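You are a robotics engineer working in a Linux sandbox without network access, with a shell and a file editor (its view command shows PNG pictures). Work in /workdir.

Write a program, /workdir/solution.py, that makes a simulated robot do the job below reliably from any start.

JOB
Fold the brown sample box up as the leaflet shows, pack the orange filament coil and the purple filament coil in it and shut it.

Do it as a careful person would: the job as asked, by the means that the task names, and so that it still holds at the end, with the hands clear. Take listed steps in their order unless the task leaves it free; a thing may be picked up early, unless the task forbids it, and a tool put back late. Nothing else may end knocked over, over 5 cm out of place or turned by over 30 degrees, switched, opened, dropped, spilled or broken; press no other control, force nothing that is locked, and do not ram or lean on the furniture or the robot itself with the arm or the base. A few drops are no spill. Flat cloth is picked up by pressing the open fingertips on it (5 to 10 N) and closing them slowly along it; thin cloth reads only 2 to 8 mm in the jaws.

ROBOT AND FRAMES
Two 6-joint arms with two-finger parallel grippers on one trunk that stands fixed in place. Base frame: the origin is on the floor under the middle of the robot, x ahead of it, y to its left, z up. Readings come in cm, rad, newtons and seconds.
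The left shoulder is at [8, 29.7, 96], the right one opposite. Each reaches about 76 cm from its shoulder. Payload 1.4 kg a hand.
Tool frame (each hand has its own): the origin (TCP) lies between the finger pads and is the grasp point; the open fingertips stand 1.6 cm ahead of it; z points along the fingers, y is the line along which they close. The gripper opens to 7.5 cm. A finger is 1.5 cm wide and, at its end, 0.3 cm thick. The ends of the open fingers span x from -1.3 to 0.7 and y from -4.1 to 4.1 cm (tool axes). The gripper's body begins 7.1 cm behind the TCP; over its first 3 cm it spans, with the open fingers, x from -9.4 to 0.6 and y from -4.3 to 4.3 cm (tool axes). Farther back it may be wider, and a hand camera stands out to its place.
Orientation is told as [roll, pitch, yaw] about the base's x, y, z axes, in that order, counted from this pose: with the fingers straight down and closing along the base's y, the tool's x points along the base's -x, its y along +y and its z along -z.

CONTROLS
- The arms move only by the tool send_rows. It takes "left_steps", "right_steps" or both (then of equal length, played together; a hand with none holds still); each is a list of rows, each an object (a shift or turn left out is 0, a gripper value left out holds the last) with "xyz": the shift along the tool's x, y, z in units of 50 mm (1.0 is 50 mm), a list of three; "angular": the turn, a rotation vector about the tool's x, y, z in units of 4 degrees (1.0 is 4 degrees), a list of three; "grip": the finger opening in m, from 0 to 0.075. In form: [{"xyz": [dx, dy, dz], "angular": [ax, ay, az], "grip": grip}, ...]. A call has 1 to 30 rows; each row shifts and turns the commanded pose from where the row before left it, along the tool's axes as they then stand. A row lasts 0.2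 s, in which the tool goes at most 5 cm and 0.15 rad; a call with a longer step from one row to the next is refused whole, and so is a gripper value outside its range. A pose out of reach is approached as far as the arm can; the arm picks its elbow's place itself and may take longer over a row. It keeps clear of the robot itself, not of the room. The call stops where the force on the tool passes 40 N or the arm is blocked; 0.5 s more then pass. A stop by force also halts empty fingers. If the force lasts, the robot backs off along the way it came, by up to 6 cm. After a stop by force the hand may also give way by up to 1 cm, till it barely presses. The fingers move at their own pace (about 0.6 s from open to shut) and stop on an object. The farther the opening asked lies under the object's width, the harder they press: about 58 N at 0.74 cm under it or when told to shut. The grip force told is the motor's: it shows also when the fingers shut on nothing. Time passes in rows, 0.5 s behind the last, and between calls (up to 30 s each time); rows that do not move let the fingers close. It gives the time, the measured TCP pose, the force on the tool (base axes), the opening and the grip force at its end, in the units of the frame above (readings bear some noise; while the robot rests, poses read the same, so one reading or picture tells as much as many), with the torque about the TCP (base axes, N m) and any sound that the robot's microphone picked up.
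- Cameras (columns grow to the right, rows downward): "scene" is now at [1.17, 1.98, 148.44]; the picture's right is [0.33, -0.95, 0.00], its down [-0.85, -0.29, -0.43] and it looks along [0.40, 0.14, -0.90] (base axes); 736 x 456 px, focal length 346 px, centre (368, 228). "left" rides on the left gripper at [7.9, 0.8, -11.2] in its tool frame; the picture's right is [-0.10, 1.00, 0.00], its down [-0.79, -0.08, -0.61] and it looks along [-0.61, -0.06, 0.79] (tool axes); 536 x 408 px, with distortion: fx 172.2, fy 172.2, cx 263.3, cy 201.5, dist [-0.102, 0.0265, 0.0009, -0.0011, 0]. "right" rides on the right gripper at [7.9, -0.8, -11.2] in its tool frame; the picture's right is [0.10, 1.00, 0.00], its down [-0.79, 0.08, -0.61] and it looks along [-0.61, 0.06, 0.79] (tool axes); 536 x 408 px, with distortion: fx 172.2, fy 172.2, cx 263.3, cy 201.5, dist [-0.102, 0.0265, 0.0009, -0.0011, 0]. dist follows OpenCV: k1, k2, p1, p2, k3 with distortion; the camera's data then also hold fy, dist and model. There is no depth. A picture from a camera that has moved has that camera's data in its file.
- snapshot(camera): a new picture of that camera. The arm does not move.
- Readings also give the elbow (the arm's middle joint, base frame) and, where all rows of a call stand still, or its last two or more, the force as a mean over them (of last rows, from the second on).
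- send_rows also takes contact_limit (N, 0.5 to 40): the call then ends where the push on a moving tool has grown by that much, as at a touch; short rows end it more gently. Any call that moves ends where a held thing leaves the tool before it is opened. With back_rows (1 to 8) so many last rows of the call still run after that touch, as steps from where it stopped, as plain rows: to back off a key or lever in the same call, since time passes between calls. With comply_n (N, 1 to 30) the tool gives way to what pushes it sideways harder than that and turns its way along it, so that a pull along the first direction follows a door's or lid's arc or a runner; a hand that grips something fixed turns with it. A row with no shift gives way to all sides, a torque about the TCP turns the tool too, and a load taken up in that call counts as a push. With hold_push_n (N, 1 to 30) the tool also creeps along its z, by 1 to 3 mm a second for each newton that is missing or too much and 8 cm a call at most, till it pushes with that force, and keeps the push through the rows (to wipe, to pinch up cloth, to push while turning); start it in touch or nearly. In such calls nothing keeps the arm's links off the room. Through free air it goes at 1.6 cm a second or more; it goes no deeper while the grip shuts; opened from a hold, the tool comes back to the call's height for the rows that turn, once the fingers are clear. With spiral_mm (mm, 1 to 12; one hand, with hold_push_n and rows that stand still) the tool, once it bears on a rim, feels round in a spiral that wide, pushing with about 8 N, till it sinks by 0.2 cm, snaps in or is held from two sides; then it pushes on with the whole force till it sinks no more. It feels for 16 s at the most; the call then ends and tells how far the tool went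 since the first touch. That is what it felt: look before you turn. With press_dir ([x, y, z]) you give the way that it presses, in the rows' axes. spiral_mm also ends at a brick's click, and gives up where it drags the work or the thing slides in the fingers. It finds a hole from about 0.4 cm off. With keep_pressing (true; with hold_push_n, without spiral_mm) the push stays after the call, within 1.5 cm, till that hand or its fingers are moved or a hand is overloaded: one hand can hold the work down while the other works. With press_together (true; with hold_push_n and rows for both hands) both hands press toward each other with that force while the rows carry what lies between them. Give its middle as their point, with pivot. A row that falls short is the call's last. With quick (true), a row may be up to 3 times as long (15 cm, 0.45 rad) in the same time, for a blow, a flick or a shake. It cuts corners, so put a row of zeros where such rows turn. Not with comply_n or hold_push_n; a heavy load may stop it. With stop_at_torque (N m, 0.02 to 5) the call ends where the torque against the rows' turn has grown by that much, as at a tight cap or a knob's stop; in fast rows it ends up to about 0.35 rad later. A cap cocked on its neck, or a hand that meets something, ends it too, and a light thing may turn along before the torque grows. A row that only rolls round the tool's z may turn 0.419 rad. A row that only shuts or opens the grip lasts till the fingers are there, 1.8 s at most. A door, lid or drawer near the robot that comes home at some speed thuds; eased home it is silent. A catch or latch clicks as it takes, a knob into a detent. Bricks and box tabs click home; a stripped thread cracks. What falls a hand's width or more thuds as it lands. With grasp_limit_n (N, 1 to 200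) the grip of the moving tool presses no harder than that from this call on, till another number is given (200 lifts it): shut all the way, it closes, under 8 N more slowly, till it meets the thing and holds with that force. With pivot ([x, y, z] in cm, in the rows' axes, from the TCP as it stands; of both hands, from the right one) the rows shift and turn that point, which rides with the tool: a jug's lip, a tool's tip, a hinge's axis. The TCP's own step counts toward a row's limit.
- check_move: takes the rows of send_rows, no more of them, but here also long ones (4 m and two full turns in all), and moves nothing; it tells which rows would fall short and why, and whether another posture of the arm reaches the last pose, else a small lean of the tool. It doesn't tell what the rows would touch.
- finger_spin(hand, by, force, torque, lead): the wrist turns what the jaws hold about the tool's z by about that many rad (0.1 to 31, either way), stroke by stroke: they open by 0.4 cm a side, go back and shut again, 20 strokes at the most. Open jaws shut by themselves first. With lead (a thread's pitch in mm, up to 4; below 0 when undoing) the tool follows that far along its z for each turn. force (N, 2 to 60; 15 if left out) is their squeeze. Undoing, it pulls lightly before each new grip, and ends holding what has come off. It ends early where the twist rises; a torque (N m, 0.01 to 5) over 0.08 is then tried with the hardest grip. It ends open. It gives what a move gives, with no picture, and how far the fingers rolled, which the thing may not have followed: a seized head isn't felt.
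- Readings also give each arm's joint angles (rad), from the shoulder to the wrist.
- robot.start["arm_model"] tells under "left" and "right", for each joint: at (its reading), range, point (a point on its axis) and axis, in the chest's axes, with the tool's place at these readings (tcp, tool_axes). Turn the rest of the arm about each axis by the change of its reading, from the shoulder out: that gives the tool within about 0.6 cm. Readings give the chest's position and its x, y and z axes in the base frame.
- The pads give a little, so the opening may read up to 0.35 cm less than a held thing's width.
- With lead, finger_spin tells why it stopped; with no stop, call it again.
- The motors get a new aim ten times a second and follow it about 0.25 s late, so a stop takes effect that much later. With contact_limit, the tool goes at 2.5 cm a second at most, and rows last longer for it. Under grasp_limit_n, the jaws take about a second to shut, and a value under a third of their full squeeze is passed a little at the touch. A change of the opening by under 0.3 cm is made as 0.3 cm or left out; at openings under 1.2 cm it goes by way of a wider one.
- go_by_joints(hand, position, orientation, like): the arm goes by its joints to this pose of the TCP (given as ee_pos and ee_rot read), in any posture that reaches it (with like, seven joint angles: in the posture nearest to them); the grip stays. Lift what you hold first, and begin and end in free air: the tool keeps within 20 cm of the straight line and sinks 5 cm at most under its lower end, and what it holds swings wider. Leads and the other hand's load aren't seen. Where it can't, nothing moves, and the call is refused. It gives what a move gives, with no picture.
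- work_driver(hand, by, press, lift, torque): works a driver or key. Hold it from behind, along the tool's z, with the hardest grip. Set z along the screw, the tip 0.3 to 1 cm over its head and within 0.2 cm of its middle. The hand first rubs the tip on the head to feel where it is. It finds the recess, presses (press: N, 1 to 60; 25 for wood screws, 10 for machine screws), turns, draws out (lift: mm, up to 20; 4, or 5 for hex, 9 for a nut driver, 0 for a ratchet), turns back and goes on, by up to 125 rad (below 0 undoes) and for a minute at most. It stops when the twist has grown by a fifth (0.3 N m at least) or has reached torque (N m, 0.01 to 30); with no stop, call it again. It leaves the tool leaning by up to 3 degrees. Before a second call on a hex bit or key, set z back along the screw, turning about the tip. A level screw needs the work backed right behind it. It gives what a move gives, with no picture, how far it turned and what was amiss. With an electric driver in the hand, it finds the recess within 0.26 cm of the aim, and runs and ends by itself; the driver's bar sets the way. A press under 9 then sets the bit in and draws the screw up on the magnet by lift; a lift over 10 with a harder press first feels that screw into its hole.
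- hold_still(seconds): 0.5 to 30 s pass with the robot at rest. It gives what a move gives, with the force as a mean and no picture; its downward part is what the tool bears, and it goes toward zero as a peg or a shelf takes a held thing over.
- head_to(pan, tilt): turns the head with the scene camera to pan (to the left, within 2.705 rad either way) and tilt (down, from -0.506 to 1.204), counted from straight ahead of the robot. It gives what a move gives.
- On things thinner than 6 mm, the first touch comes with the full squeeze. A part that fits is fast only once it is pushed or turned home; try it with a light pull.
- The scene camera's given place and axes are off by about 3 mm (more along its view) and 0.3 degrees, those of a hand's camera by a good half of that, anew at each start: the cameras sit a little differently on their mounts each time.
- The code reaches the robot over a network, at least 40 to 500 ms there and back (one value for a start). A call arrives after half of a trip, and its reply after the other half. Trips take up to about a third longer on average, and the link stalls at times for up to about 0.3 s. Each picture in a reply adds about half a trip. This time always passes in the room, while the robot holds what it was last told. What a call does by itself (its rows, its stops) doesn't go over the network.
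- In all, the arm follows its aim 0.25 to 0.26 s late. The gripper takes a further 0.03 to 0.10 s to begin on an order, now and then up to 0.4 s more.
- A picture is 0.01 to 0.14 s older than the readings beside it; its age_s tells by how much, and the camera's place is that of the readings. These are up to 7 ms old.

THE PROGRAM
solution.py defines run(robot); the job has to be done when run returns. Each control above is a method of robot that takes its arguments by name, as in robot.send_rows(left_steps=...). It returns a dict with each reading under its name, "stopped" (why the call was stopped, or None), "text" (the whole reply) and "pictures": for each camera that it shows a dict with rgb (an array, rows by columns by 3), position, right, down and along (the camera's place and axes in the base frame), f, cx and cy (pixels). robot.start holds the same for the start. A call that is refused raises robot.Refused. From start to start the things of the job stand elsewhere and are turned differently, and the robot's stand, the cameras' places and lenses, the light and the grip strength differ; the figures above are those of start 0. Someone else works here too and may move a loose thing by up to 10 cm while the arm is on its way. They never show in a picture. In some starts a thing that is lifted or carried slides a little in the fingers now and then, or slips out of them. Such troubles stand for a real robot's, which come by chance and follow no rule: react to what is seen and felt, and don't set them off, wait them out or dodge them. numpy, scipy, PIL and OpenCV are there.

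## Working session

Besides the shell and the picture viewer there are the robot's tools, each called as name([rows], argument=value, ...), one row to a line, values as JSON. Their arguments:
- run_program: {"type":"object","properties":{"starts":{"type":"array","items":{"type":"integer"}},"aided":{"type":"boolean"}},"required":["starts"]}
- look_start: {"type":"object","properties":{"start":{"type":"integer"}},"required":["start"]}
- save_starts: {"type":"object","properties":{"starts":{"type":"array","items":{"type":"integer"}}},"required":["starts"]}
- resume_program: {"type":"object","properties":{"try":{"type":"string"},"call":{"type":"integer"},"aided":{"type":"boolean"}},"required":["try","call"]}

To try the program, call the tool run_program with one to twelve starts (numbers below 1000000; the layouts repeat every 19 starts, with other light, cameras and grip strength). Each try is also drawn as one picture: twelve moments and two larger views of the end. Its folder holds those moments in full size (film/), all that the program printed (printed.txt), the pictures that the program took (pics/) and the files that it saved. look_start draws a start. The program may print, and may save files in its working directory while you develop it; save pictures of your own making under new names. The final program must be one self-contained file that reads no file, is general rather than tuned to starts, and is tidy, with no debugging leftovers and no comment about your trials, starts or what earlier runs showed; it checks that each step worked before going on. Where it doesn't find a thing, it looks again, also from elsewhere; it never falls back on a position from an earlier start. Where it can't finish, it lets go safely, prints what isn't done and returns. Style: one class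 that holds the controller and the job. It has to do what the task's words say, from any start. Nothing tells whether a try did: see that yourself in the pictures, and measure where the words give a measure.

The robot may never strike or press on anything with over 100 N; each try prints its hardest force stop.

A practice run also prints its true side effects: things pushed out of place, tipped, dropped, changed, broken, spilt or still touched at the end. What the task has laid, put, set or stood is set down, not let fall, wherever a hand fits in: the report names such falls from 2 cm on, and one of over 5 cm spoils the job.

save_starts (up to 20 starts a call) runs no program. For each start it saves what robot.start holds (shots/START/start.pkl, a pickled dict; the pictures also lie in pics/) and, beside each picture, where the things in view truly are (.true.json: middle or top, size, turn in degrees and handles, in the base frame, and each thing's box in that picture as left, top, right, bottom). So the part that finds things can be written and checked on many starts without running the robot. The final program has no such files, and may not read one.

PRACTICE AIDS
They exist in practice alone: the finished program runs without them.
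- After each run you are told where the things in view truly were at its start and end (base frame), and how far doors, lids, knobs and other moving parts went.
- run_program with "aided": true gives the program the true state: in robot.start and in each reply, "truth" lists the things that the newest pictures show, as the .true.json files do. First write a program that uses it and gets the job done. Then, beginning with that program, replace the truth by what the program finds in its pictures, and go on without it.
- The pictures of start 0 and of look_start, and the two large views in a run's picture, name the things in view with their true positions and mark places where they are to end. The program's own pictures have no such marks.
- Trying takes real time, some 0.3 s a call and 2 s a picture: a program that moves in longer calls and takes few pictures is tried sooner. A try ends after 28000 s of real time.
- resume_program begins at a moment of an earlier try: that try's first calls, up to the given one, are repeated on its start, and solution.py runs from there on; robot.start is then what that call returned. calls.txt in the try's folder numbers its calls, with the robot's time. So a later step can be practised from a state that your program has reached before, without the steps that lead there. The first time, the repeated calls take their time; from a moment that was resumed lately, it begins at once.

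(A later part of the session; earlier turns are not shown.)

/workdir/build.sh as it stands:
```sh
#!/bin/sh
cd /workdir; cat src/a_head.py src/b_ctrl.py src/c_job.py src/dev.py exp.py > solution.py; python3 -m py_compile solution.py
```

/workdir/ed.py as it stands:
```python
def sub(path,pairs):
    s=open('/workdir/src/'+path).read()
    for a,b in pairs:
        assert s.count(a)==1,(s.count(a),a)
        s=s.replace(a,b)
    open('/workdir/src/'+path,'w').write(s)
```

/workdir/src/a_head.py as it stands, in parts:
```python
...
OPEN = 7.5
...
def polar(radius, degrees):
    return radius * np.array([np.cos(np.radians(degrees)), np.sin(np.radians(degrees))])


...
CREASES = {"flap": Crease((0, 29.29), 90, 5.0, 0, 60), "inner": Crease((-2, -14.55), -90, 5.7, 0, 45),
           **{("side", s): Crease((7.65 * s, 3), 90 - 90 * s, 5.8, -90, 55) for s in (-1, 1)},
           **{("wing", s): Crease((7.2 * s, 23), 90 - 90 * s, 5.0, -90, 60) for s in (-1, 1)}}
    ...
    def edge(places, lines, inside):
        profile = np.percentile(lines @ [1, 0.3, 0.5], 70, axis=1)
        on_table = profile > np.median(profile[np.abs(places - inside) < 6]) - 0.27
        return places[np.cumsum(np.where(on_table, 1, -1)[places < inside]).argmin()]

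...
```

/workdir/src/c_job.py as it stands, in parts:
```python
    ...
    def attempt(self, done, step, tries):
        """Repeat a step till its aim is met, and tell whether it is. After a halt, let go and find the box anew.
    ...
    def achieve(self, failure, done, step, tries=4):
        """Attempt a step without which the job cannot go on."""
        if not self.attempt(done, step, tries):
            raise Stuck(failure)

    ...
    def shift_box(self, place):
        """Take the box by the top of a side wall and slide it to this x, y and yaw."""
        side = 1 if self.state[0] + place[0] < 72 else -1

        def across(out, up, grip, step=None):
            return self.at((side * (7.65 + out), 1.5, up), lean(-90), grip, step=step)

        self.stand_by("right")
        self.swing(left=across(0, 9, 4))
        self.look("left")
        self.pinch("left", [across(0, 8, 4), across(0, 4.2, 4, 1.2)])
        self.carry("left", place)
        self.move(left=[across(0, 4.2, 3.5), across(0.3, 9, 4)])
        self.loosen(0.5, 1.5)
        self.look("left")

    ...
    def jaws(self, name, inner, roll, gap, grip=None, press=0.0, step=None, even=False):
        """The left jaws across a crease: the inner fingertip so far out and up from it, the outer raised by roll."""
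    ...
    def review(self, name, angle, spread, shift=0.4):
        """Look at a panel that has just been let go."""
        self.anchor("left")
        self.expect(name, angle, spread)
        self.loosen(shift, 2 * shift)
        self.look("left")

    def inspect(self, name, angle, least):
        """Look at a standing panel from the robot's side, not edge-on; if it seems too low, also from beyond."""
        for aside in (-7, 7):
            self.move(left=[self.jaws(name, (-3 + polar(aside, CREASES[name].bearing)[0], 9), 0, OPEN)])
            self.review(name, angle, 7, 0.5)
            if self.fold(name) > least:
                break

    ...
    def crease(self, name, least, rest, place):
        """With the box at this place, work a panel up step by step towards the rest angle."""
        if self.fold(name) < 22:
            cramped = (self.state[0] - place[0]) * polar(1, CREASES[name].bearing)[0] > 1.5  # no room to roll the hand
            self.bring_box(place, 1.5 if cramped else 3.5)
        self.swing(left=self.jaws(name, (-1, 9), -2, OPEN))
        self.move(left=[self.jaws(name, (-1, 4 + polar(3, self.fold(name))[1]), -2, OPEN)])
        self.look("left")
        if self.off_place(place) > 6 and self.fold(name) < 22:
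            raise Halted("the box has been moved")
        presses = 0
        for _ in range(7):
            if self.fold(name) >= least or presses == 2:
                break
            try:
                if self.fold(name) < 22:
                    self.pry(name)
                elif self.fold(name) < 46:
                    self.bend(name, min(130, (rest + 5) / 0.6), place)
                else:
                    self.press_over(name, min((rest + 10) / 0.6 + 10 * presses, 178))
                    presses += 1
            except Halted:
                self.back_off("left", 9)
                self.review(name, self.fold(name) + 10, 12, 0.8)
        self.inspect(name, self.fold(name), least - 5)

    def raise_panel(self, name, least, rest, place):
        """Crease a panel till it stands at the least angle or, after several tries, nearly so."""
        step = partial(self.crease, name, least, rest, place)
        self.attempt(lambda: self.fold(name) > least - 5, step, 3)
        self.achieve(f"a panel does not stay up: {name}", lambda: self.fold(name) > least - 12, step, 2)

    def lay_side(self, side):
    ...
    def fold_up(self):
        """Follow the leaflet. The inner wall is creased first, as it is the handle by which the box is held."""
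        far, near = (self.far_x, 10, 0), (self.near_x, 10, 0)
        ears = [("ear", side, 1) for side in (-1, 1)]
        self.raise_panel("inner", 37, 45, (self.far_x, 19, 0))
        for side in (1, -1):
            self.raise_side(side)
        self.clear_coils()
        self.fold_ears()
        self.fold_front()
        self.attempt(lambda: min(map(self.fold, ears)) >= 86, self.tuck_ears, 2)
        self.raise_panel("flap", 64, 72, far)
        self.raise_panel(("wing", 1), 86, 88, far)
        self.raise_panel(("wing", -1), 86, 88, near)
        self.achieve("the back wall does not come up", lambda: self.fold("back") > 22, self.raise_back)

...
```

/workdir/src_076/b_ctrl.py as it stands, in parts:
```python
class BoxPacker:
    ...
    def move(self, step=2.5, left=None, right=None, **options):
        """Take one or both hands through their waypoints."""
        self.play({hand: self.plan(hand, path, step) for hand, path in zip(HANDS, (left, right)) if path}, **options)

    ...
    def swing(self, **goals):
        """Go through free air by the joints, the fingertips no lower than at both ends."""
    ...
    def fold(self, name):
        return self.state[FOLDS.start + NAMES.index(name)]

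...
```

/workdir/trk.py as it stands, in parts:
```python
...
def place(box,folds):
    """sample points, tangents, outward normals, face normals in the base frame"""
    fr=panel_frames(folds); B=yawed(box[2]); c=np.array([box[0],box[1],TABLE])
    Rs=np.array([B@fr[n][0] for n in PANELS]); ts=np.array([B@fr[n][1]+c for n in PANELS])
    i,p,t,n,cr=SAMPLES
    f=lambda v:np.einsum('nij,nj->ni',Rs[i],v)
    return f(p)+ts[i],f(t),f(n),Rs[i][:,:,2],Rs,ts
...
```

```bash
cd /workdir; n=$(grep -n "^DONE 359" runs/077_start1053/trace.txt | cut -d: -f1); sed -n "$n,+36p" runs/077_start1053/trace.txt | sed -e 's/front=90 top=8. inner=9. //g; s/EnF=90?* //g; s/EfF=90?* //g' | cut -c1-290; echo; n=$(grep -n "^DONE .* pack" runs/077_start1055/trace.txt | tail -1 | cut -d: -f1); sed -n "$n,+30p" runs/077_start1055/trace.txt | sed -e 's/front=90 top=8. inner=9. //g; s/EnF=90?* //g; s/EfF=90?* //g' | cut -c1-290
```

```text
DONE 359 t=848 pack | back=32 flap=68 Sn=90 Wn=90 EnB=101 Sf=90 Wf=86 EfB=101 | box(38.5,6.3,0.5)
#360 t=852 L(0,29.8,20.7) d(0.6,0.2,0.2) F(2,0,2) g0.0 R(0,-15.2,9.8) d(0.1,-0.4,-0.4) F(5,2,-2) g0.0 back=32 flap=68 Sn=90 Wn=90 EnB=101 Sf=90 Wf=86 EfB=101 | box(38.5,6.3,0.5)
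#361 see right share 0.73 (1) est back=32 flap=72 Sn=90 Wn=89 EnB=101 Sf=91 Wf=86 EfB=102 (37.9,6.5,0.3) TRUE back=32 flap=68 Sn=90 Wn=90 EnB=101 Sf=90 Wf=86 EfB=101 | box(38.5,6.3,0.5)
#362 t=857 L(0,19.3,5.4) d(0.1,0.7,0.3) F(-2,8,7) g0.0 R(0,-8.6,4.6) d(0.4,-0.1,0) F(-5,-6,4) g0.0 back=33 flap=84 Sn=90 Wn=90 EnB=101 Sf=90 Wf=86 EfB=101 | box(38.7,6.0,0.4)
#363 t=858 L(0,18.4,6.1) d(0.2,0.7,0.9) F(0,12,4) g0.0 R(0,-8.6,4.6) d(0.4,-0.1,0) F(-3,-6,4) g0.0 back=37 flap=79 Sn=90 Wn=90 EnB=101 Sf=90 Wf=86 EfB=101 | box(38.8,6.0,0.5)
#364 t=861 L(0,12.5,10.1) d(0,-0.5,0.4) F(4,5,-3) g0.0 R(0,-8.6,4.6) d(0.4,0.1,0.1) F(-2,-3,3) g0.0 back=76 lid=-9 flap=72 Sn=90 Wn=90 EnB=101 Sf=90 Wf=86 EfB=101 | box(38.7,6.4,0.7)
#365 t=863 L(0,9.6,10.5) d(-0.3,-0.5,0) F(5,5,-2) g0.0 R(0,-8.6,4.6) d(0.5,0.2,0.2) F(-2,-2,4) g0.0 back=90 lid=-7 flap=72 Sn=90 Wn=90 EnB=101 Sf=90 Wf=86 EfB=101 | box(38.7,6.4,1.1)
#366 t=865 L(0,7.2,10.4) d(-0.3,-0.3,-0.1) F(4,4,-1) g0.0 R(0,-8.6,4.6) d(0.5,0.2,0.2) F(-2,-1,2) g0.0 back=91 lid=19 flap=72 Sn=90 Wn=90 EnB=101 Sf=90 Wf=86 EfB=101 | box(38.8,6.4,0.9)
#367 t=866 L(0,6.0,10.3) d(-0.2,-0.1,-0.4) F(3,4,-2) g0.0 R(0,-8.6,4.6) d(0.5,0.2,0.2) F(-4,-3,1) g0.0 back=91 lid=34 flap=72 Sn=90 Wn=90 EnB=101 Sf=90 Wf=86 EfB=101 | box(38.8,6.4,0.7)
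#368 t=868 L(0,4.6,10.0) d(0,0.8,-0.3) F(-1,6,0) g0.0 R(0,-8.6,4.6) d(0.6,0.1,0.2) F(-3,-4,2) g0.0 back=91 lid=38 flap=72 Sn=90 Wn=90 EnB=102 Sf=90 Wf=86 EfB=102 | box(38.9,6.2,0.4)
#369 t=869 L(0,3.3,9.5) d(0,1.7,0.1) F(-2,13,5) g0.0 back=91 lid=38 flap=72 Sn=90 Wn=90 EnB=108 Sf=90 Wf=86 EfB=108 | box(39.1,6.0,0.4)
#370 t=871 R(0,-14.0,13.0) d(-0.1,-0.1,0) F(0,1,-3) g0.0 back=91 lid=35 flap=72 Sn=90 Wn=90 EnB=108 Sf=90 Wf=85 EfB=108 | box(38.7,4.2,2.5)
#371 see right share 0.71 (1) est back=88 lid=39 flap=71 Sn=90 Wn=89 EnB=101 Sf=91 Wf=86 EfB=102 (38.1,4.2,1.9) TRUE back=91 lid=35 flap=72 Sn=90 Wn=90 EnB=107 Sf=90 Wf=85 EfB=107 | box(38.7,4.2,2.5)
#372 t=873 R(0,-14.0,14.0) d(-0.1,-0.3,-0.1) F(-2,1,-1) g0.0 back=91 lid=35 flap=72 Sn=90 Wn=90 EnB=107 Sf=90 Wf=85 EfB=107 | box(38.7,4.1,2.4)
#373 t=878 L(0,17.1,28.3) d(-0.4,-0.3,0.1) F(-6,1,-5) g0.0 back=43 lid=15 flap=72 Sn=90 Wn=90 EnB=102 Sf=90 Wf=85 EfB=102 | box(38.8,4.0,2.4)
HALT 373 close_lid : the lid has not stayed shut
#374 t=879 R(0,-14.0,15.9) d(-0.2,-0.3,-0.4) F(-1,1,-2) g0.0 back=43 lid=15 flap=72 Sn=90 Wn=90 EnB=102 Sf=90 Wf=85 EfB=102 | box(38.8,4.0,2.4)
#375 t=883 L(-9.6,42.1,20.0) d(0.3,0.2,-0.2) F(3,3,2) g0.0 R(-12.4,-43.8,20.0) d(-0.2,0.2,0.2) F(2,-1,2) g0.0 back=43 lid=15 flap=72 Sn=90? Wn=90 EnB=102 Sf=90? Wf=85 EfB=102 | box(38.8,4.0,2.5)
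#376 see scene share 0.83 (5) est back=43 lid=16 flap=70 Sn=90 Wn=89 EnB=101 Sf=91 Wf=86 EfB=102 (38.2,4.3,2.8) TRUE back=43 lid=15 flap=72 Sn=90? Wn=90 EnB=102 Sf=90? Wf=85 EfB=102 | box(38.8,4.0,2.5)
#377 t=888 L(0,19.7,27.5) d(-0.2,0,-0.3) F(-6,0,-4) g0.0 R(0,-15.1,9.9) d(-0.1,-0.2,-0.6) F(-5,0,1) g0.0 back=43 lid=15 flap=72 Sn=90 Wn=90 EnB=102 Sf=90 Wf=85 EfB=102 | box(38.8,4.0,2.4)
#378 see right share 0.77 (1) est back=43 lid=16 flap=71 Sn=90 Wn=89 EnB=101 Sf=91 Wf=86 EfB=102 (38.2,4.3,2.6) TRUE back=43 lid=15 flap=72 Sn=90 Wn=90 EnB=102 Sf=90 Wf=85 EfB=102 | box(38.8,4.0,2.4)
#379 t=892 L(0,17.0,8.7) d(-0.3,0.2,-0.5) F(1,2,2) g0.0 R(0,-8.6,4.6) d(0,0,0.1) F(-3,-2,2) g0.0 back=43 lid=15 flap=72 Sn=90 Wn=90 EnB=102 Sf=90 Wf=85 EfB=102 | box(38.8,4.0,2.4)
#380 t=894 L(0,15.9,9.0) d(-0.1,-0.1,-0.3) F(4,4,-2) g0.0 R(0,-8.6,4.6) d(0,-0.1,0.1) F(-2,-4,3) g0.0 back=43 lid=15 flap=72 Sn=90 Wn=90 EnB=102 Sf=90 Wf=85 EfB=102 | box(38.8,4.0,2.4)
#381 t=896 L(0,11.8,10.3) d(-0.1,-0.4,-0.1) F(4,3,-3) g0.0 R(0,-8.6,4.6) d(0.1,0,0.1) F(-4,-3,2) g0.0 back=66 lid=16 flap=72 Sn=90 Wn=90 EnB=102 Sf=90 Wf=85 EfB=102 | box(38.8,4.1,2.4)
#382 t=898 L(0,9.1,10.5) d(-0.2,-0.5,0.1) F(5,3,-2) g0.0 R(0,-8.6,4.6) d(0,0.1,0.1) F(-3,-3,3) g0.0 back=80 lid=19 flap=72 Sn=90 Wn=90 EnB=102 Sf=90 Wf=85 EfB=102 | box(38.8,4.1,2.4)
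#383 t=900 L(0,7.2,10.4) d(-0.2,-0.5,0.1) F(4,2,-1) g0.0 R(0,-8.6,4.6) d(0.1,0.1,0.1) F(-3,-2,2) g0.0 back=90 lid=22 flap=72 Sn=90 Wn=90 EnB=102 Sf=90 Wf=85 EfB=102 | box(38.8,4.1,2.5)
#384 t=901 L(0,6.0,10.3) d(-0.3,-0.1,-0.2) F(0,1,-3) g0.0 R(0,-8.6,4.6) d(0.1,0.1,0.1) F(-3,-3,4) g0.0 back=91 lid=32 flap=72 Sn=90 Wn=90 EnB=102 Sf=90 Wf=85 EfB=102 | box(38.7,4.1,2.5)
#385 t=902 L(0,4.6,10.0) d(-0.3,0.7,-0.3) F(-1,7,-1) g0.0 R(0,-8.6,4.6) d(0.1,0,0.1) F(-2,-4,4) g0.0 back=91 lid=38 flap=72 Sn=90 Wn=90 EnB=103 Sf=90 Wf=85 EfB=103 | box(38.8,4.0,2.9)
#386 t=904 L(0,3.3,9.5) d(-0.1,1.4,0.1) F(-3,11,7) g0.0 back=91 lid=38 flap=72 Sn=90 Wn=90 EnB=108 Sf=90 Wf=84 EfB=108 | box(39.1,3.6,2.9)
#387 t=906 R(0,-14.0,13.0) d(0.1,-0.1,0.1) F(-1,0,-3) g0.0 back=91 lid=36 flap=72 Sn=90 Wn=90 EnB=108 Sf=90 Wf=84 EfB=108 | box(38.8,2.0,4.0)
#388 see right share 0.71 (1) est back=87 lid=41 flap=72 Sn=90 Wn=89 EnB=101 Sf=91 Wf=86 EfB=102 (38.2,2.1,3.4) TRUE back=91 lid=36 flap=72 Sn=90 Wn=90 EnB=108 Sf=90 Wf=84 EfB=108 | box(38.8,2.0,3.8)
#389 t=908 R(0,-14.0,14.0) d(-0.2,-0.2,-0.4) F(0,-1,-3) g0.0 back=91 lid=36 flap=72 Sn=90 Wn=90 EnB=107 Sf=90 Wf=84 EfB=107 | box(38.8,2.0,3.8)
#390 t=912 L(0,17.1,28.3) d(-0.2,-0.6,0) F(-4,1,-3) g0.0 back=44 lid=16 flap=72 Sn=90 Wn=90 EnB=102 Sf=90 Wf=84 EfB=102 | box(38.8,2.0,3.6)
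HALT 390 close_lid : the lid has not stayed shut
#391 t=914 R(0,-14.0,15.9) d(-0.2,-0.3,-0.2) F(-1,1,-3) g0.0 back=44 lid=16 flap=72 Sn=90 Wn=90 EnB=102 Sf=90 Wf=84 EfB=102 | box(38.8,2.0,3.6)
#392 t=917 L(-8.5,44.5,20.0) d(0.3,0.1,0) F(4,2,2) g0.0 R(-13.6,-41.3,20.0) d(0,0.3,0.2) F(3,-2,2) g0.0 back=44 lid=16 flap=72 Sn=90 Wn=90 EnB=102 Sf=90? Wf=84 EfB=102 | box(38.8,2.0,3.6)
#393 see scene share 0.83 (5) est back=42 lid=20 flap=71 Sn=90 Wn=89 EnB=101 Sf=91 Wf=86 EfB=102 (38.2,2.2,3.4) TRUE back=44 lid=16 flap=72 Sn=90 Wn=90 EnB=102 Sf=90? Wf=84 EfB=102 | box(38.8,2.0,3.6)

DONE 368 t=762 pack | back=31 flap=65 Sn=90 Wn=89 EnB=95 Sf=90 Wf=88 EfB=100 | box(38.4,6.1,0.5)
#369 t=766 L(0,30.2,20.2) d(0.3,0.3,-0.3) F(0,0,2) g0.0 R(0.1,-15.2,9.8) d(0.1,-0.2,-0.2) F(-1,0,3) g0.0 back=31 flap=65 Sn=90 Wn=89 EnB=95 Sf=90 Wf=88 EfB=100 | box(38.4,6.1,0.5)
#370 see right share 0.72 (1) est back=31 flap=69 Sn=90 Wn=88 EnB=97 Sf=90 Wf=88 EfB=101 (37.8,6.4,0.1) TRUE back=31 flap=65 Sn=90 Wn=89 EnB=95 Sf=90 Wf=88 EfB=100 | box(38.4,6.1,0.5)
#371 t=770 L(0,19.4,5.2) d(-0.1,1.0,0.3) F(-2,8,7) g0.0 R(0,-8.6,4.6) d(0.4,-0.3,0.1) F(-4,-6,4) g0.0 back=32 flap=85 Sn=90 Wn=89 EnB=95 Sf=90 Wf=88 EfB=100 | box(38.7,5.9,0.7)
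#372 t=771 L(0,18.5,5.9) d(0.3,0.7,1.2) F(-1,10,5) g0.0 R(0,-8.6,4.6) d(0.5,-0.4,0.1) F(-4,-6,5) g0.0 back=37 flap=78 Sn=90 Wn=89 EnB=95 Sf=90 Wf=88 EfB=100 | box(38.7,5.8,0.4)
#373 t=774 L(0,12.5,10.1) d(-0.2,-0.7,0.3) F(3,4,-2) g0.0 R(0,-8.6,4.6) d(0.5,-0.1,0) F(-4,-4,4) g0.0 back=78 lid=-12 flap=69 Sn=90 Wn=89 EnB=95 Sf=90 Wf=88 EfB=100 | box(38.7,6.2,0.7)
#374 t=776 L(0,9.6,10.5) d(-0.4,-0.6,-0.1) F(3,4,-2) g0.0 R(0,-8.6,4.6) d(0.5,0,0.1) F(-5,-4,2) g0.0 back=91 lid=-7 flap=69 Sn=90 Wn=89 EnB=95 Sf=90 Wf=88 EfB=100 | box(38.7,6.2,0.9)
#375 t=778 L(0,7.2,10.4) d(-0.4,-0.3,-0.2) F(4,4,-2) g0.0 R(0,-8.6,4.6) d(0.5,0,0.1) F(-4,-4,3) g0.0 back=91 lid=22 flap=69 Sn=90 Wn=89 EnB=95 Sf=90 Wf=88 EfB=100 | box(38.7,6.2,1.1)
#376 t=779 L(0,6.0,10.3) d(-0.4,0,-0.4) F(3,5,-1) g0.0 R(0,-8.6,4.6) d(0.5,0,0.1) F(-4,-3,2) g0.0 back=91 lid=35 flap=69 Sn=90 Wn=89 EnB=96 Sf=90 Wf=88 EfB=100 | box(38.7,6.2,1.1)
#377 t=780 L(0,4.6,10.0) d(-0.3,0,-0.4) F(0,2,-2) g0.0 R(0,-8.6,4.6) d(0.5,0,0.1) F(-5,-4,3) g0.0 back=91 lid=49 flap=69 Sn=90 Wn=89 EnB=99 Sf=90 Wf=88 EfB=100 | box(38.7,6.2,0.9)
#378 t=781 L(0,3.3,9.5) d(-0.4,0.2,-0.4) F(0,3,-3) g0.0 back=91 lid=62 flap=68 Sn=90 Wn=89 EnB=99 Sf=90 Wf=88 EfB=100 | box(38.7,6.2,0.9)
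#379 t=783 R(0,-14.0,13.0) d(0.3,-0.1,0.2) F(1,0,-3) g0.0 back=91 lid=62 flap=68 Sn=90 Wn=89 EnB=99 Sf=90 Wf=88 EfB=100 | box(38.7,6.2,0.9)
#380 see right share 0.73 (1) est back=90 lid=63 flap=72 Sn=90 Wn=88 EnB=97 Sf=90 Wf=88 EfB=101 (37.9,6.5,1.4) TRUE back=91 lid=62 flap=68 Sn=90 Wn=89 EnB=99 Sf=90 Wf=88 EfB=100 | box(38.7,6.2,0.9)
#381 t=786 R(0,-8.4,11.0) d(0.2,-0.1,0.1) F(1,-1,2) g0.0 back=91 lid=62 flap=70 Sn=90 Wn=89 EnB=99 Sf=90 Wf=88 EfB=100 | box(38.7,6.2,1.1)
#382 t=786 L(0,3.3,9.5) d(-0.4,0,-0.5) F(5,1,-2) g0.0 R(0,-7.8,10.3) d(0.2,0,0.1) F(-1,-2,2) g0.0 back=91 lid=63 flap=87 Sn=90 Wn=89 EnB=98 Sf=90 Wf=88 EfB=100 | box(38.7,6.2,1.1)
#383 t=788 L(0,3.3,9.5) d(-0.4,0,-0.6) F(4,2,0) g0.0 R(0,-7.0,9.8) d(0.2,0.3,0.2) F(-5,-4,1) g0.0 back=90 lid=63 flap=105 Sn=90 Wn=89 EnB=96 Sf=90 Wf=88 EfB=100 | box(38.7,6.2,1.1)
#384 t=789 L(0,3.2,9.4) d(-0.4,0,-0.5) F(3,1,2) g0.0 R(0,-6.2,9.3) d(0.2,0.6,0.6) F(-5,-6,0) g0.0 back=90 lid=64 flap=126 Sn=90 Wn=89 EnB=96 Sf=90 Wf=88 EfB=100 | box(38.7,6.2,1.1)
#385 t=790 L(0,2.9,8.8) d(-0.4,0.3,-0.6) F(0,2,5) g0.0 R(0,-6.6,7.5) d(0.1,0.8,0.5) F(0,0,3) g0.0 back=89 lid=72 flap=127 Sn=90 Wn=89 EnB=96 Sf=90 Wf=88 EfB=100 | box(38.7,6.2,1.1)
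#386 t=791 L(0,2.6,8.4) d(-0.4,0.2,-0.7) F(0,1,6) g0.0 R(0,-7.0,6.3) d(0.1,0.3,0) F(0,0,3) g0.0 back=90 lid=78 flap=114 Sn=90 Wn=89 EnB=96 Sf=90 Wf=88 EfB=100 | box(38.7,6.2,1.1)
#387 t=793 L(0,2.4,7.9) d(-0.4,0.3,-1.0) F(1,1,4) g0.0 R(0,-14.0,12.0) d(0.1,-0.4,-0.5) F(5,1,-1) g0.0 back=88 lid=88 flap=91 Sn=90 Wn=89 EnB=94 Sf=90 Wf=88 EfB=95 | box(38.7,5.9,0.7)
#388 see right share 0.56 (3) est back=90 lid=75 flap=96 Sn=90 Wn=88 EnB=97 Sf=90 Wf=88 EfB=101 (36.7,6.4,0.7) TRUE back=88 lid=88 flap=91 Sn=90 Wn=89 EnB=94 Sf=90 Wf=88 EfB=95 | box(38.7,5.9,0.7)
#389 t=796 R(0,-4.4,11.0) d(-0.5,-0.3,-0.2) F(-5,-4,-1) g0.0 back=88 lid=88 flap=91 Sn=90 Wn=89 EnB=94 Sf=90 Wf=88 EfB=94 | box(38.7,5.9,0.7)
#390 t=799 L(0,2.2,6.4) d(0.6,0.3,-0.2) F(1,3,8) g0.0 R(0,-5.4,6.4) d(-0.7,-1.0,-0.6) F(-2,-1,7) g0.0 back=90 lid=92 flap=88 Sn=90 Wn=89 EnB=94 Sf=90 Wf=88 EfB=93 | box(38.7,5.9,0.7)
#391 t=800 R(0,-5.4,6.4) d(-1.0,-1.1,-0.7) F(0,1,10) g0.0 back=90 lid=92 flap=88 Sn=90 Wn=89 EnB=94 Sf=90 Wf=88 EfB=93 | box(38.7,5.9,0.7)
#393 t=805 L(0,7.0,13.0) d(0.3,-0.4,0.1) F(0,-1,-3) g0.0 back=90 lid=92 flap=88 Sn=90 Wn=89 EnB=94 Sf=90 Wf=88 EfB=94 | box(38.7,5.9,0.7)
#394 t=808 R(0,-14.0,14.0) d(0,-0.4,-0.3) F(5,2,-2) g0.0 back=88 lid=94 flap=86 Sn=90 Wn=89 EnB=91 Sf=90 Wf=88 EfB=93 | box(38.7,5.9,0.7)
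DONE 396 t=812 shut | back=88 lid=94 flap=86 Sn=90 Wn=89 EnB=91 Sf=90 Wf=88 EfB=93 | box(38.7,5.9,0.7)
#397 t=814 L(0,7.0,15.6) d(0,-0.1,0) F(0,-2,-3) g0.0 back=88 lid=94 flap=86 Sn=90 Wn=89 EnB=91 Sf=90 Wf=88 EfB=93 | box(38.7,5.9,0.7)
#398 t=815 R(0,-14.0,15.9) d(-0.2,-0.3,-0.1) F(0,2,-4) g0.0 back=88 lid=94 flap=86 Sn=90 Wn=89 EnB=91 Sf=90 Wf=88 EfB=93 | box(38.7,5.9,0.7)
#399 t=819 L(-9.1,39.8,20.0) d(0.3,0.2,0.7) F(2,2,1) g0.0 R(-10.1,-46.2,20.0) d(-0.2,0.1,0.2) F(4,-1,1) g0.0 back=88 lid=94 flap=86 Sn=90 Wn=89 EnB=91 Sf=90? Wf=88? EfB=93 | box(38.7,5.9,0.7)
END 399 818.6
```

```bash
cd /workdir; cat > wings.py <<'E'
import re,glob,sys
rows=[]
for d in sorted(glob.glob('runs/0[5-7]*_start*')):
    try: L=open(d+'/trace.txt').read().split('\n')
    except: continue
    pk=[i for i,l in enumerate(L) if l.startswith('DONE') and ' pack ' in l]
    if len(pk)<2: continue
    l=L[pk[-1]]
    g=lambda k,l=l:(re.search(k+r'=(-?\d+)',l) or [0,-1])[1]
    halts=sum(1 for x in L[pk[-1]:] if x.startswith('HALT'))
    ok=any(x.startswith('DONE') and ' shut ' in x for x in L)
    rows.append((min(int(g('Wn')),int(g('Wf'))),g('Wn'),g('Wf'),g('Sn'),g('Sf'),halts,ok,d[5:]))
rows.sort()
for r in rows[:22]: print(r)
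print(len(rows)); import collections
print(sorted(collections.Counter([int(r[1]) for r in rows]+[int(r[2]) for r in rows]).items()))
print([r for r in rows if r[5] and r[0]>86])
E
python3 wings.py
```

```text
(86, '86', '93', '90', '89', 4, False, '077_start1050')
(86, '90', '86', '90', '90', 4, False, '077_start1053')
(87, '102', '87', '90', '90', 0, True, '076_start830')
(88, '88', '92', '90', '90', 0, True, '077_start1047')
(88, '89', '88', '90', '90', 0, True, '077_start1055')
(88, '89', '88', '90', '90', 0, True, '077_start830')
(89, '89', '89', '89', '91', 0, True, '077_start1058')
(89, '96', '89', '89', '90', 0, True, '077_start1060')
(90, '90', '92', '90', '91', 0, True, '076_start1042')
(90, '90', '92', '91', '90', 0, True, '077_start1042')
(91, '91', '91', '90', '91', 0, True, '077_start1062')
(91, '91', '92', '90', '90', 0, True, '077_start1051')
(91, '91', '92', '90', '90', 0, True, '077_start1059')
(92, '99', '92', '90', '89', 0, True, '077_start1061')
14
[(86, 2), (87, 1), (88, 3), (89, 5), (90, 3), (91, 4), (92, 6), (93, 1), (96, 1), (99, 1), (102, 1)]
[]
```

```bash
cd /workdir; cat > w2.py <<'E'
import re,glob,sys
for d in sorted(glob.glob('runs/%s*'%sys.argv[1])):
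    L=open(d+'/trace.txt').read().split('\n')
    out=d[9:]+' '
    for k in sys.argv[2:]:
        seq=[];peak=0;on=True
        for l in L:
            if ' see ' in l and 'TRUE' in l:
                e,t=l.split('TRUE')
                me,mt=re.search(k+r'=(-?\d+)',e),re.search(k+r'=(-?\d+)',t)
                if mt and me and int(mt[1])>40:
                    s=f"{me[1]}/{mt[1]}"+('r' if 'see right' in l else 's' if 'see scene' in l else '')
                    if peak>int(mt[1])+15: s=f'[{peak}]'+s
                    if not seq or seq[-1]!=s: seq.append(s)
                peak=0
            else:
                m=re.search(k+r'=(-?\d+)',l)
                if m: peak=max(peak,int(m[1]))
        out+=f"\n   {k}: "+' '.join(seq[:11])
    print(out)
E
python3 w2.py 077 Wf Wn Sf Sn
```

```text
start1042 
   Wf: [126]72/71 [164]93/92 93/92 93/92r 93/92 93/92r
   Wn: [126]71/71 [159]90/90 87/90 88/90 88/90r 88/90 88/90r
   Sf: [123]68/68 68/68 68/68r [139]81/80 80/80 80/79 80/79r 80/79 80/79r 80/79 80/81
   Sn: [125]70/69 70/69 69/69r [142]32/82 83/82 83/82r 82/82 81/82 81/83 81/82 81/82r
start1047 
   Wf: [129]70/72 [165]92/93 92/93 92/92 92/92r 92/92 92/92r
   Wn: [119]67/66 [156]88/88 87/88 87/88r 87/88 87/88r
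   Sf: [123]68/69 69/69 69/69r [138]81/80 81/80 80/80 80/79 80/79r 80/79 80/79r 80/79
   Sn: [120]67/66 66/66 66/66r [140]34/80 80/80 80/80r 80/80 80/81 80/81r 80/81 80/81r
start1050 
   Wf: [130]71/73 [166]92/94 93/94 93/93 93/93r 93/93 93/93r 93/93s 93/93r 93/93s 93/93
   Wn: [123]70/68 [152]87/86 85/86 85/86r 85/86 85/86r 85/85r 85/85s 85/85r 85/84r 85/84s
   Sf: [123]68/69 70/69 70/69r [138]81/80 81/80 80/80 80/79 80/79r 80/79 80/79r 80/79
   Sn: [123]69/68 71/68 69/68r [140]40/80 81/80 81/80r 81/80 80/80 79/80 79/80r 79/80
start1051 
   Wf: [128]71/72 [164]93/93 92/93 92/92 92/92r 92/92 92/92r
   Wn: [129]73/73 [160]92/91 91/91 91/91r 91/91 91/91r
   Sf: [124]69/69 70/69 70/69r [139]82/81 82/81 82/81r 82/81 82/81r 82/81 82/81r 82/81
   Sn: [124]70/70 72/70 70/70r [142]83/84 83/84r 83/84 84/84 84/85 84/84 84/84r 84/84
start1053 
   Wf: [129]72/73 [151]87/86 86/86 86/86r 86/86 86/86r 86/85r 86/85s 86/85r 86/84r 86/84s
   Wn: [126]73/72 72/72 [160]90/90 89/90 89/90r 89/90 89/90r 89/90s 89/90r 89/90s 89/90
   Sf: [124]69/69 69/69 69/69r [138]81/81 81/81 81/80 81/79 81/79r 81/79 80/79 80/79r
   Sn: [124]70/69 72/69 70/69r [140]43/82 82/82 82/82r 82/81 81/82 81/82r 82/82r 81/82
start1055 
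   Wf: [128]70/71 [155]88/88 87/88 88/88 88/88r 88/88 88/88r
   Wn: [125]71/70 [158]89/89 88/89 88/89r 88/89 88/89r
   Sf: [123]68/69 68/69 69/69r [139]81/80 81/80 81/79 80/79 80/79r 80/79 80/79r 80/79
   Sn: [122]67/68 67/68 67/68r [142]40/82 82/82 82/82r 82/82 82/83 81/82 81/82r 82/82r
start1058 
   Wf: [130]72/72 [157]89/90 89/90 89/89 88/89 88/89r 89/89 88/89 89/89r
   Wn: [120]67/67 [155]89/89 56/89 89/89 90/89r 90/89 90/89r 89/89r
   Sf: [124]68/69 69/69 69/69r [139]80/80 80/80 80/80r 80/80 80/79 80/78 80/78r 79/78
   Sn: [119]68/66 65/66 66/66r [140]46/80 83/80 82/80r 82/80 81/81 79/79 79/79r 79/79
start1059 
   Wf: [130]73/73 [163]92/92 92/92 92/92r 92/92 92/92r
   Wn: [121]67/68 [160]90/91 89/91 89/91r 90/91 89/91r 90/91r 89/91r
   Sf: [109]60/60 61/60 61/60r [139]80/79 79/79 80/79r 80/79 80/78 79/78 79/78r 79/78
   Sn: [120]67/67 66/67 57/67 59/67r [140]52/81 82/81 82/81r 82/81 81/81 80/82 81/82
start1060 
   Wf: [130]74/73 [156]90/90 90/90 90/89 90/89r 90/89 90/89r
   Wn: [114]64/65 [164]95/96 94/96 95/96r 95/96 95/96r
   Sf: [123]69/69 70/69 70/69r [139]83/82 82/82 82/82r 82/81 82/80 82/80r 82/80 82/80r
   Sn: [113]63/63 62/63 62/63r [140]36/80 77/80 77/80r 77/80 78/80 80/81 80/81r 80/81
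start1061 
   Wf: [129]71/72 [165]93/93 93/93 93/92 93/92r 93/92 93/92r
   Wn: [128]73/72 [150]86/85 [172]97/99 98/99 98/99r 98/99 98/99r
   Sf: [114]62/63 63/63 63/63r [137]77/78 77/78 77/77 77/77r 77/77 77/77r 77/77 78/78
   Sn: [125]70/69 71/69 70/69r [141]79/81 79/81r 80/81 80/80 80/81 79/81 80/81 80/81r
start1062 
   Wf: [129]71/72 [162]92/92 91/92 91/91 90/91 91/91r 91/91 91/91r 90/91r 91/91r
   Wn: [123]69/69 [162]90/91 90/91 91/91r 91/91 91/91r
   Sf: [122]66/68 67/68 67/68r [138]80/80 80/80 80/79 80/78 80/78r 80/78 80/78r 80/78
   Sn: [116]64/64 64/64 64/64r [141]40/80 80/80 80/80r 80/80 80/81 79/81 80/81 80/81r
start830 
   Wf: [130]71/72 [158]88/89 88/89 88/88 88/88r 88/88 88/88r
   Wn: [116]65/64 [158]89/89 88/89 88/89r 88/89 88/89r
   Sf: [123]68/68 68/68 68/68r [139]80/80 80/80 80/80r 80/80 80/79 80/79r 80/79 80/79r
   Sn: [119]65/66 65/66 65/66r [139]49/79 79/79 79/79r 79/79 79/80 79/80r 79/80 79/80r
```

```bash
cd /workdir; for r in 1042 1050 1058; do grep -E "see left.*est.* Sn=(3|4)[0-9].*TRUE.*Sn=(79|8)" runs/077_start$r/trace.txt | cut -c1-200; done; grep -E "see left.*Wn=56" runs/077_start1058/trace.txt | cut -c1-220; cat mont.py | head -20
```

```text
#125 see left share 0.53 (3) est inner=39 Sn=32 EnF=-3 Sf=80 EfF=-3 (36.9,17.1,0) TRUE inner=35 Sn=82 EnF=-3 EnB=-3 Sf=79 | box(37.5,16.5,0.2)
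#114 see left share 0.58 (3) est inner=43 Sn=40 EnF=-2 EnB=-2 Sf=80 EfF=-3 (40.8,18.1,0.2) TRUE inner=39 Sn=80 Sf=79 | box(41.2,17.5,0)
#163 see left share 0.60 (1) est inner=43 Sn=46 Sf=79 EfF=-2 (44.8,17.5,0) TRUE inner=39 Sn=80 Sf=78 | box(45.4,17.0,0)
#355 see left share 0.71 (1) est front=90 top=85 inner=95 flap=72 Sn=90 Wn=56 EnF=90 EnB=102 Sf=90 Wf=89 EfF=90 EfB=94 (44.5,10.0,0.7) TRUE front=90 top=89 inner=90 flap=70 Sn=89 Wn=89 EnF=90 EnB=100 Sf=91? Wf=89 EfF=90?
import sys,cv2,numpy as np
# mont.py out cols scale files...
out,cols,sc=sys.argv[1],int(sys.argv[2]),float(sys.argv[3])
ims=[]
for f in sys.argv[4:]:
    im=cv2.imread(f)
    im=cv2.resize(im,None,fx=sc,fy=sc,interpolation=cv2.INTER_CUBIC if sc>1 else cv2.INTER_AREA)
    cv2.putText(im,f.split('/')[-1][:-4],(4,16),0,.55,(0,255,255),2); ims.append(im)
H=max(i.shape[0] for i in ims);W=max(i.shape[1] for i in ims)
ims=[cv2.copyMakeBorder(i,0,H-i.shape[0],0,W-i.shape[1],0) for i in ims]
while len(ims)%cols: ims.append(np.zeros_like(ims[0]))
cv2.imwrite(out,np.vstack([np.hstack(ims[i:i+cols]) for i in range(0,len(ims),cols)]))
```

```bash
cd /workdir; python3 mont.py m.png 2 0.9 runs/077_start1042/fit_125_left.jpg runs/077_start1042/fit_12[67]_left.jpg runs/077_start1050/fit_114_left.jpg runs/077_start1058/fit_355_left.jpg
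```

```text
(no output)
```

View /workdir/m.png

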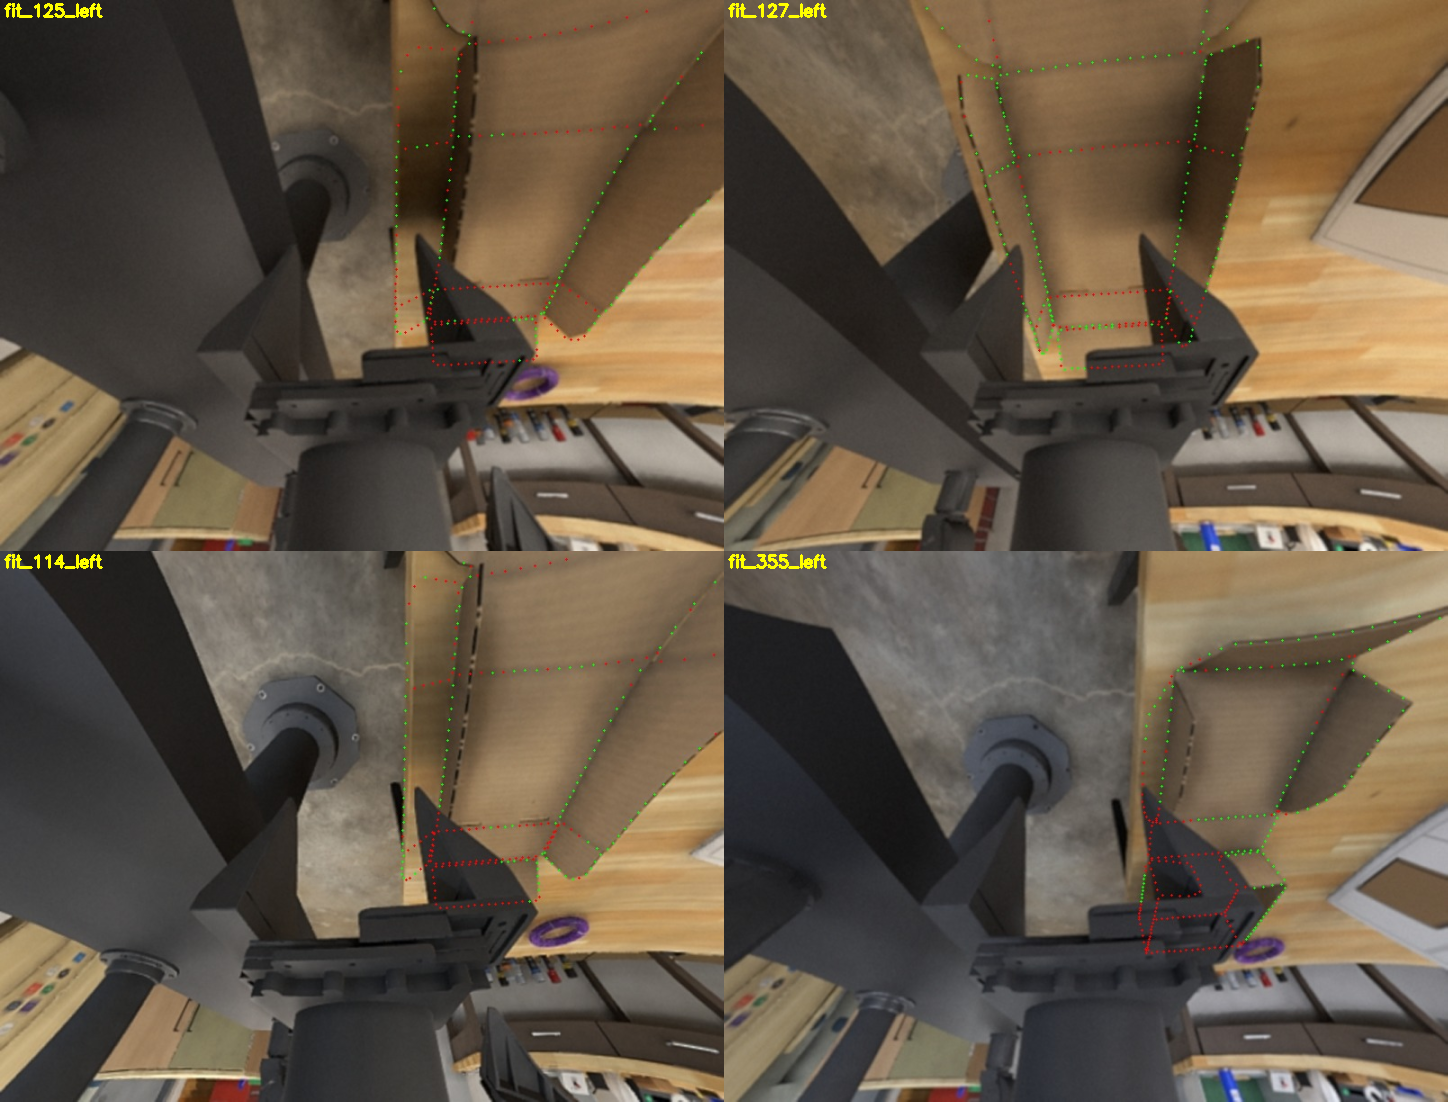

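```bash
cd /workdir; python3 - <<'E'
from ed import sub
sub('c_job.py',[
('''        """Look at a standing panel from the robot's side, not edge-on; if it seems too low, also from beyond."""
        for aside in (-7, 7):
            self.move(left=[self.jaws(name, (-3 + polar(aside, CREASES[name].bearing)[0], 9), 0, OPEN)])
            self.review(name, angle, 7, 0.5)
            if self.fold(name) > least:
''','''        """Look at the inner face of a standing panel and, if it seems too low, also at its edge."""
        for out in (-10, -3):
            self.move(left=[self.jaws(name, (out, 9), 0, OPEN)])
            self.review(name, angle, 7, 0.5)
            if self.fold(name) >= least:
'''),
('''        self.inspect(name, self.fold(name), least - 5)
''','''        self.inspect(name, self.fold(name), least)
'''),
('''min((rest + 10) / 0.6 + 10 * presses, 178)''','''(rest + 10) / 0.6 + 7 * presses'''),
('''        self.attempt(lambda: self.fold(name) > least - 5, step, 3)
        self.achieve(f"a panel does not stay up: {name}", lambda: self.fold(name) > least - 12, step, 2)
''','''        self.attempt(lambda: self.fold(name) >= least, step, 3)
        self.achieve(f"a panel does not stay up: {name}", lambda: self.fold(name) > least - 10, step, 2)
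'''),
('''        self.raise_panel(("wing", 1), 86, 88, far)
        self.raise_panel(("wing", -1), 86, 88, near)
''','''        for side, place in ((1, far), (-1, near)):  # a wing that leans outwards would land on the side wall
            self.raise_panel(("wing", side), 89.5, 92, place)
'''),
('''        side = 1 if self.state[0] + place[0] < 72 else -1

''','''        side = 1 if self.state[0] + place[0] < 72 else -1
        high = 9 + 0.4 * max(self.fold("back"), 0)  # above the lid, if that is up

'''),
('''        self.swing(left=across(0, 9, 4))
''','''        self.swing(left=across(0, high, 4))
'''),
('''across(0.3, 9, 4)])''','''across(0.3, high, 4)])'''),
])
E
sh build.sh; python3 w2.py 077 inner flap | grep -v start | cut -c1-70
```

```text
   inner: 62/62 [127]95/88r 95/90 94/90 94/90r 94/90 94/90r 94/91r
   flap: [124]70/69 70/69 71/69 70/69 70/68 70/68r 70/68 70/65 70/65r 
   inner: [81]45/41 43/41 43/41r 48/42r 62/62 [128]95/88r 95/89 94/89 
   flap: [127]71/71 71/71 71/70 70/70 71/70 71/70r 71/70 71/66 71/66r 
   inner: [82]45/42 43/42 43/42r 47/42r 59/59 [124]95/91r 95/92 95/93 
   flap: [127]71/71 71/71 71/70 71/70r 71/70 71/67 71/67r 71/71r 70/71
   inner: [82]44/42 43/42 43/42r 43/41 43/41r 43/41 43/41r 48/43r 61/6
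   flap: [127]72/71 72/71 72/70 71/70 71/70r 71/70 71/68 71/68r 75/71r
   inner: [82]45/42 44/42 44/41 43/41r 43/41 47/43r 62/62 [125]95/89r 
   flap: [127]72/71 72/71 72/71r 72/71 72/68 72/68r 71/72r 70/72s 71/7
   inner: 63/62 [126]95/89r 95/90 95/91 94/91 94/91r 94/91 94/91r 94/9
   flap: [122]69/68 69/68 69/68r 69/68 69/65 69/65r [85]72/68r [127]96
   inner: [82]45/42 43/42 44/42r 44/41 48/42r 63/64 [126]95/88r 95/90 
   flap: [128]72/71 72/71 72/70 72/70r 72/70 72/68 72/68r 74/72r [123]
   inner: 59/56 [124]95/91r 95/92 94/92 94/92r 94/92 94/93r
   flap: [127]71/71 71/71 71/70 71/70r 71/70 71/67 71/67r 73/71r [129]
   inner: [82]46/43 43/43 43/42 42/42 42/42r 42/42 42/42r 42/41 48/43r
   flap: [127]72/72 72/72 72/71 72/71r 72/71 72/69 72/69r 74/72r [122]
   inner: 61/61 [124]95/88r 95/90 94/90 94/91 94/91r 94/91 94/91r
   flap: [126]71/70 71/70 71/69 71/69r 71/69 71/66 71/66r [86]73/70r [
   inner: [83]45/43 45/43 45/42 44/42r 44/42 44/41 47/43r 62/62 [124]9
   flap: [126]71/71 72/71 72/70 71/70 72/70r 71/70 71/67 71/67r 73/71r
   inner: [82]46/43 45/43 45/43r 45/42 45/41 45/41r 45/41 44/41r 44/41
   flap: [128]72/71 72/71 72/70 72/70r 72/70 72/69 72/69r 75/72r [126]
```

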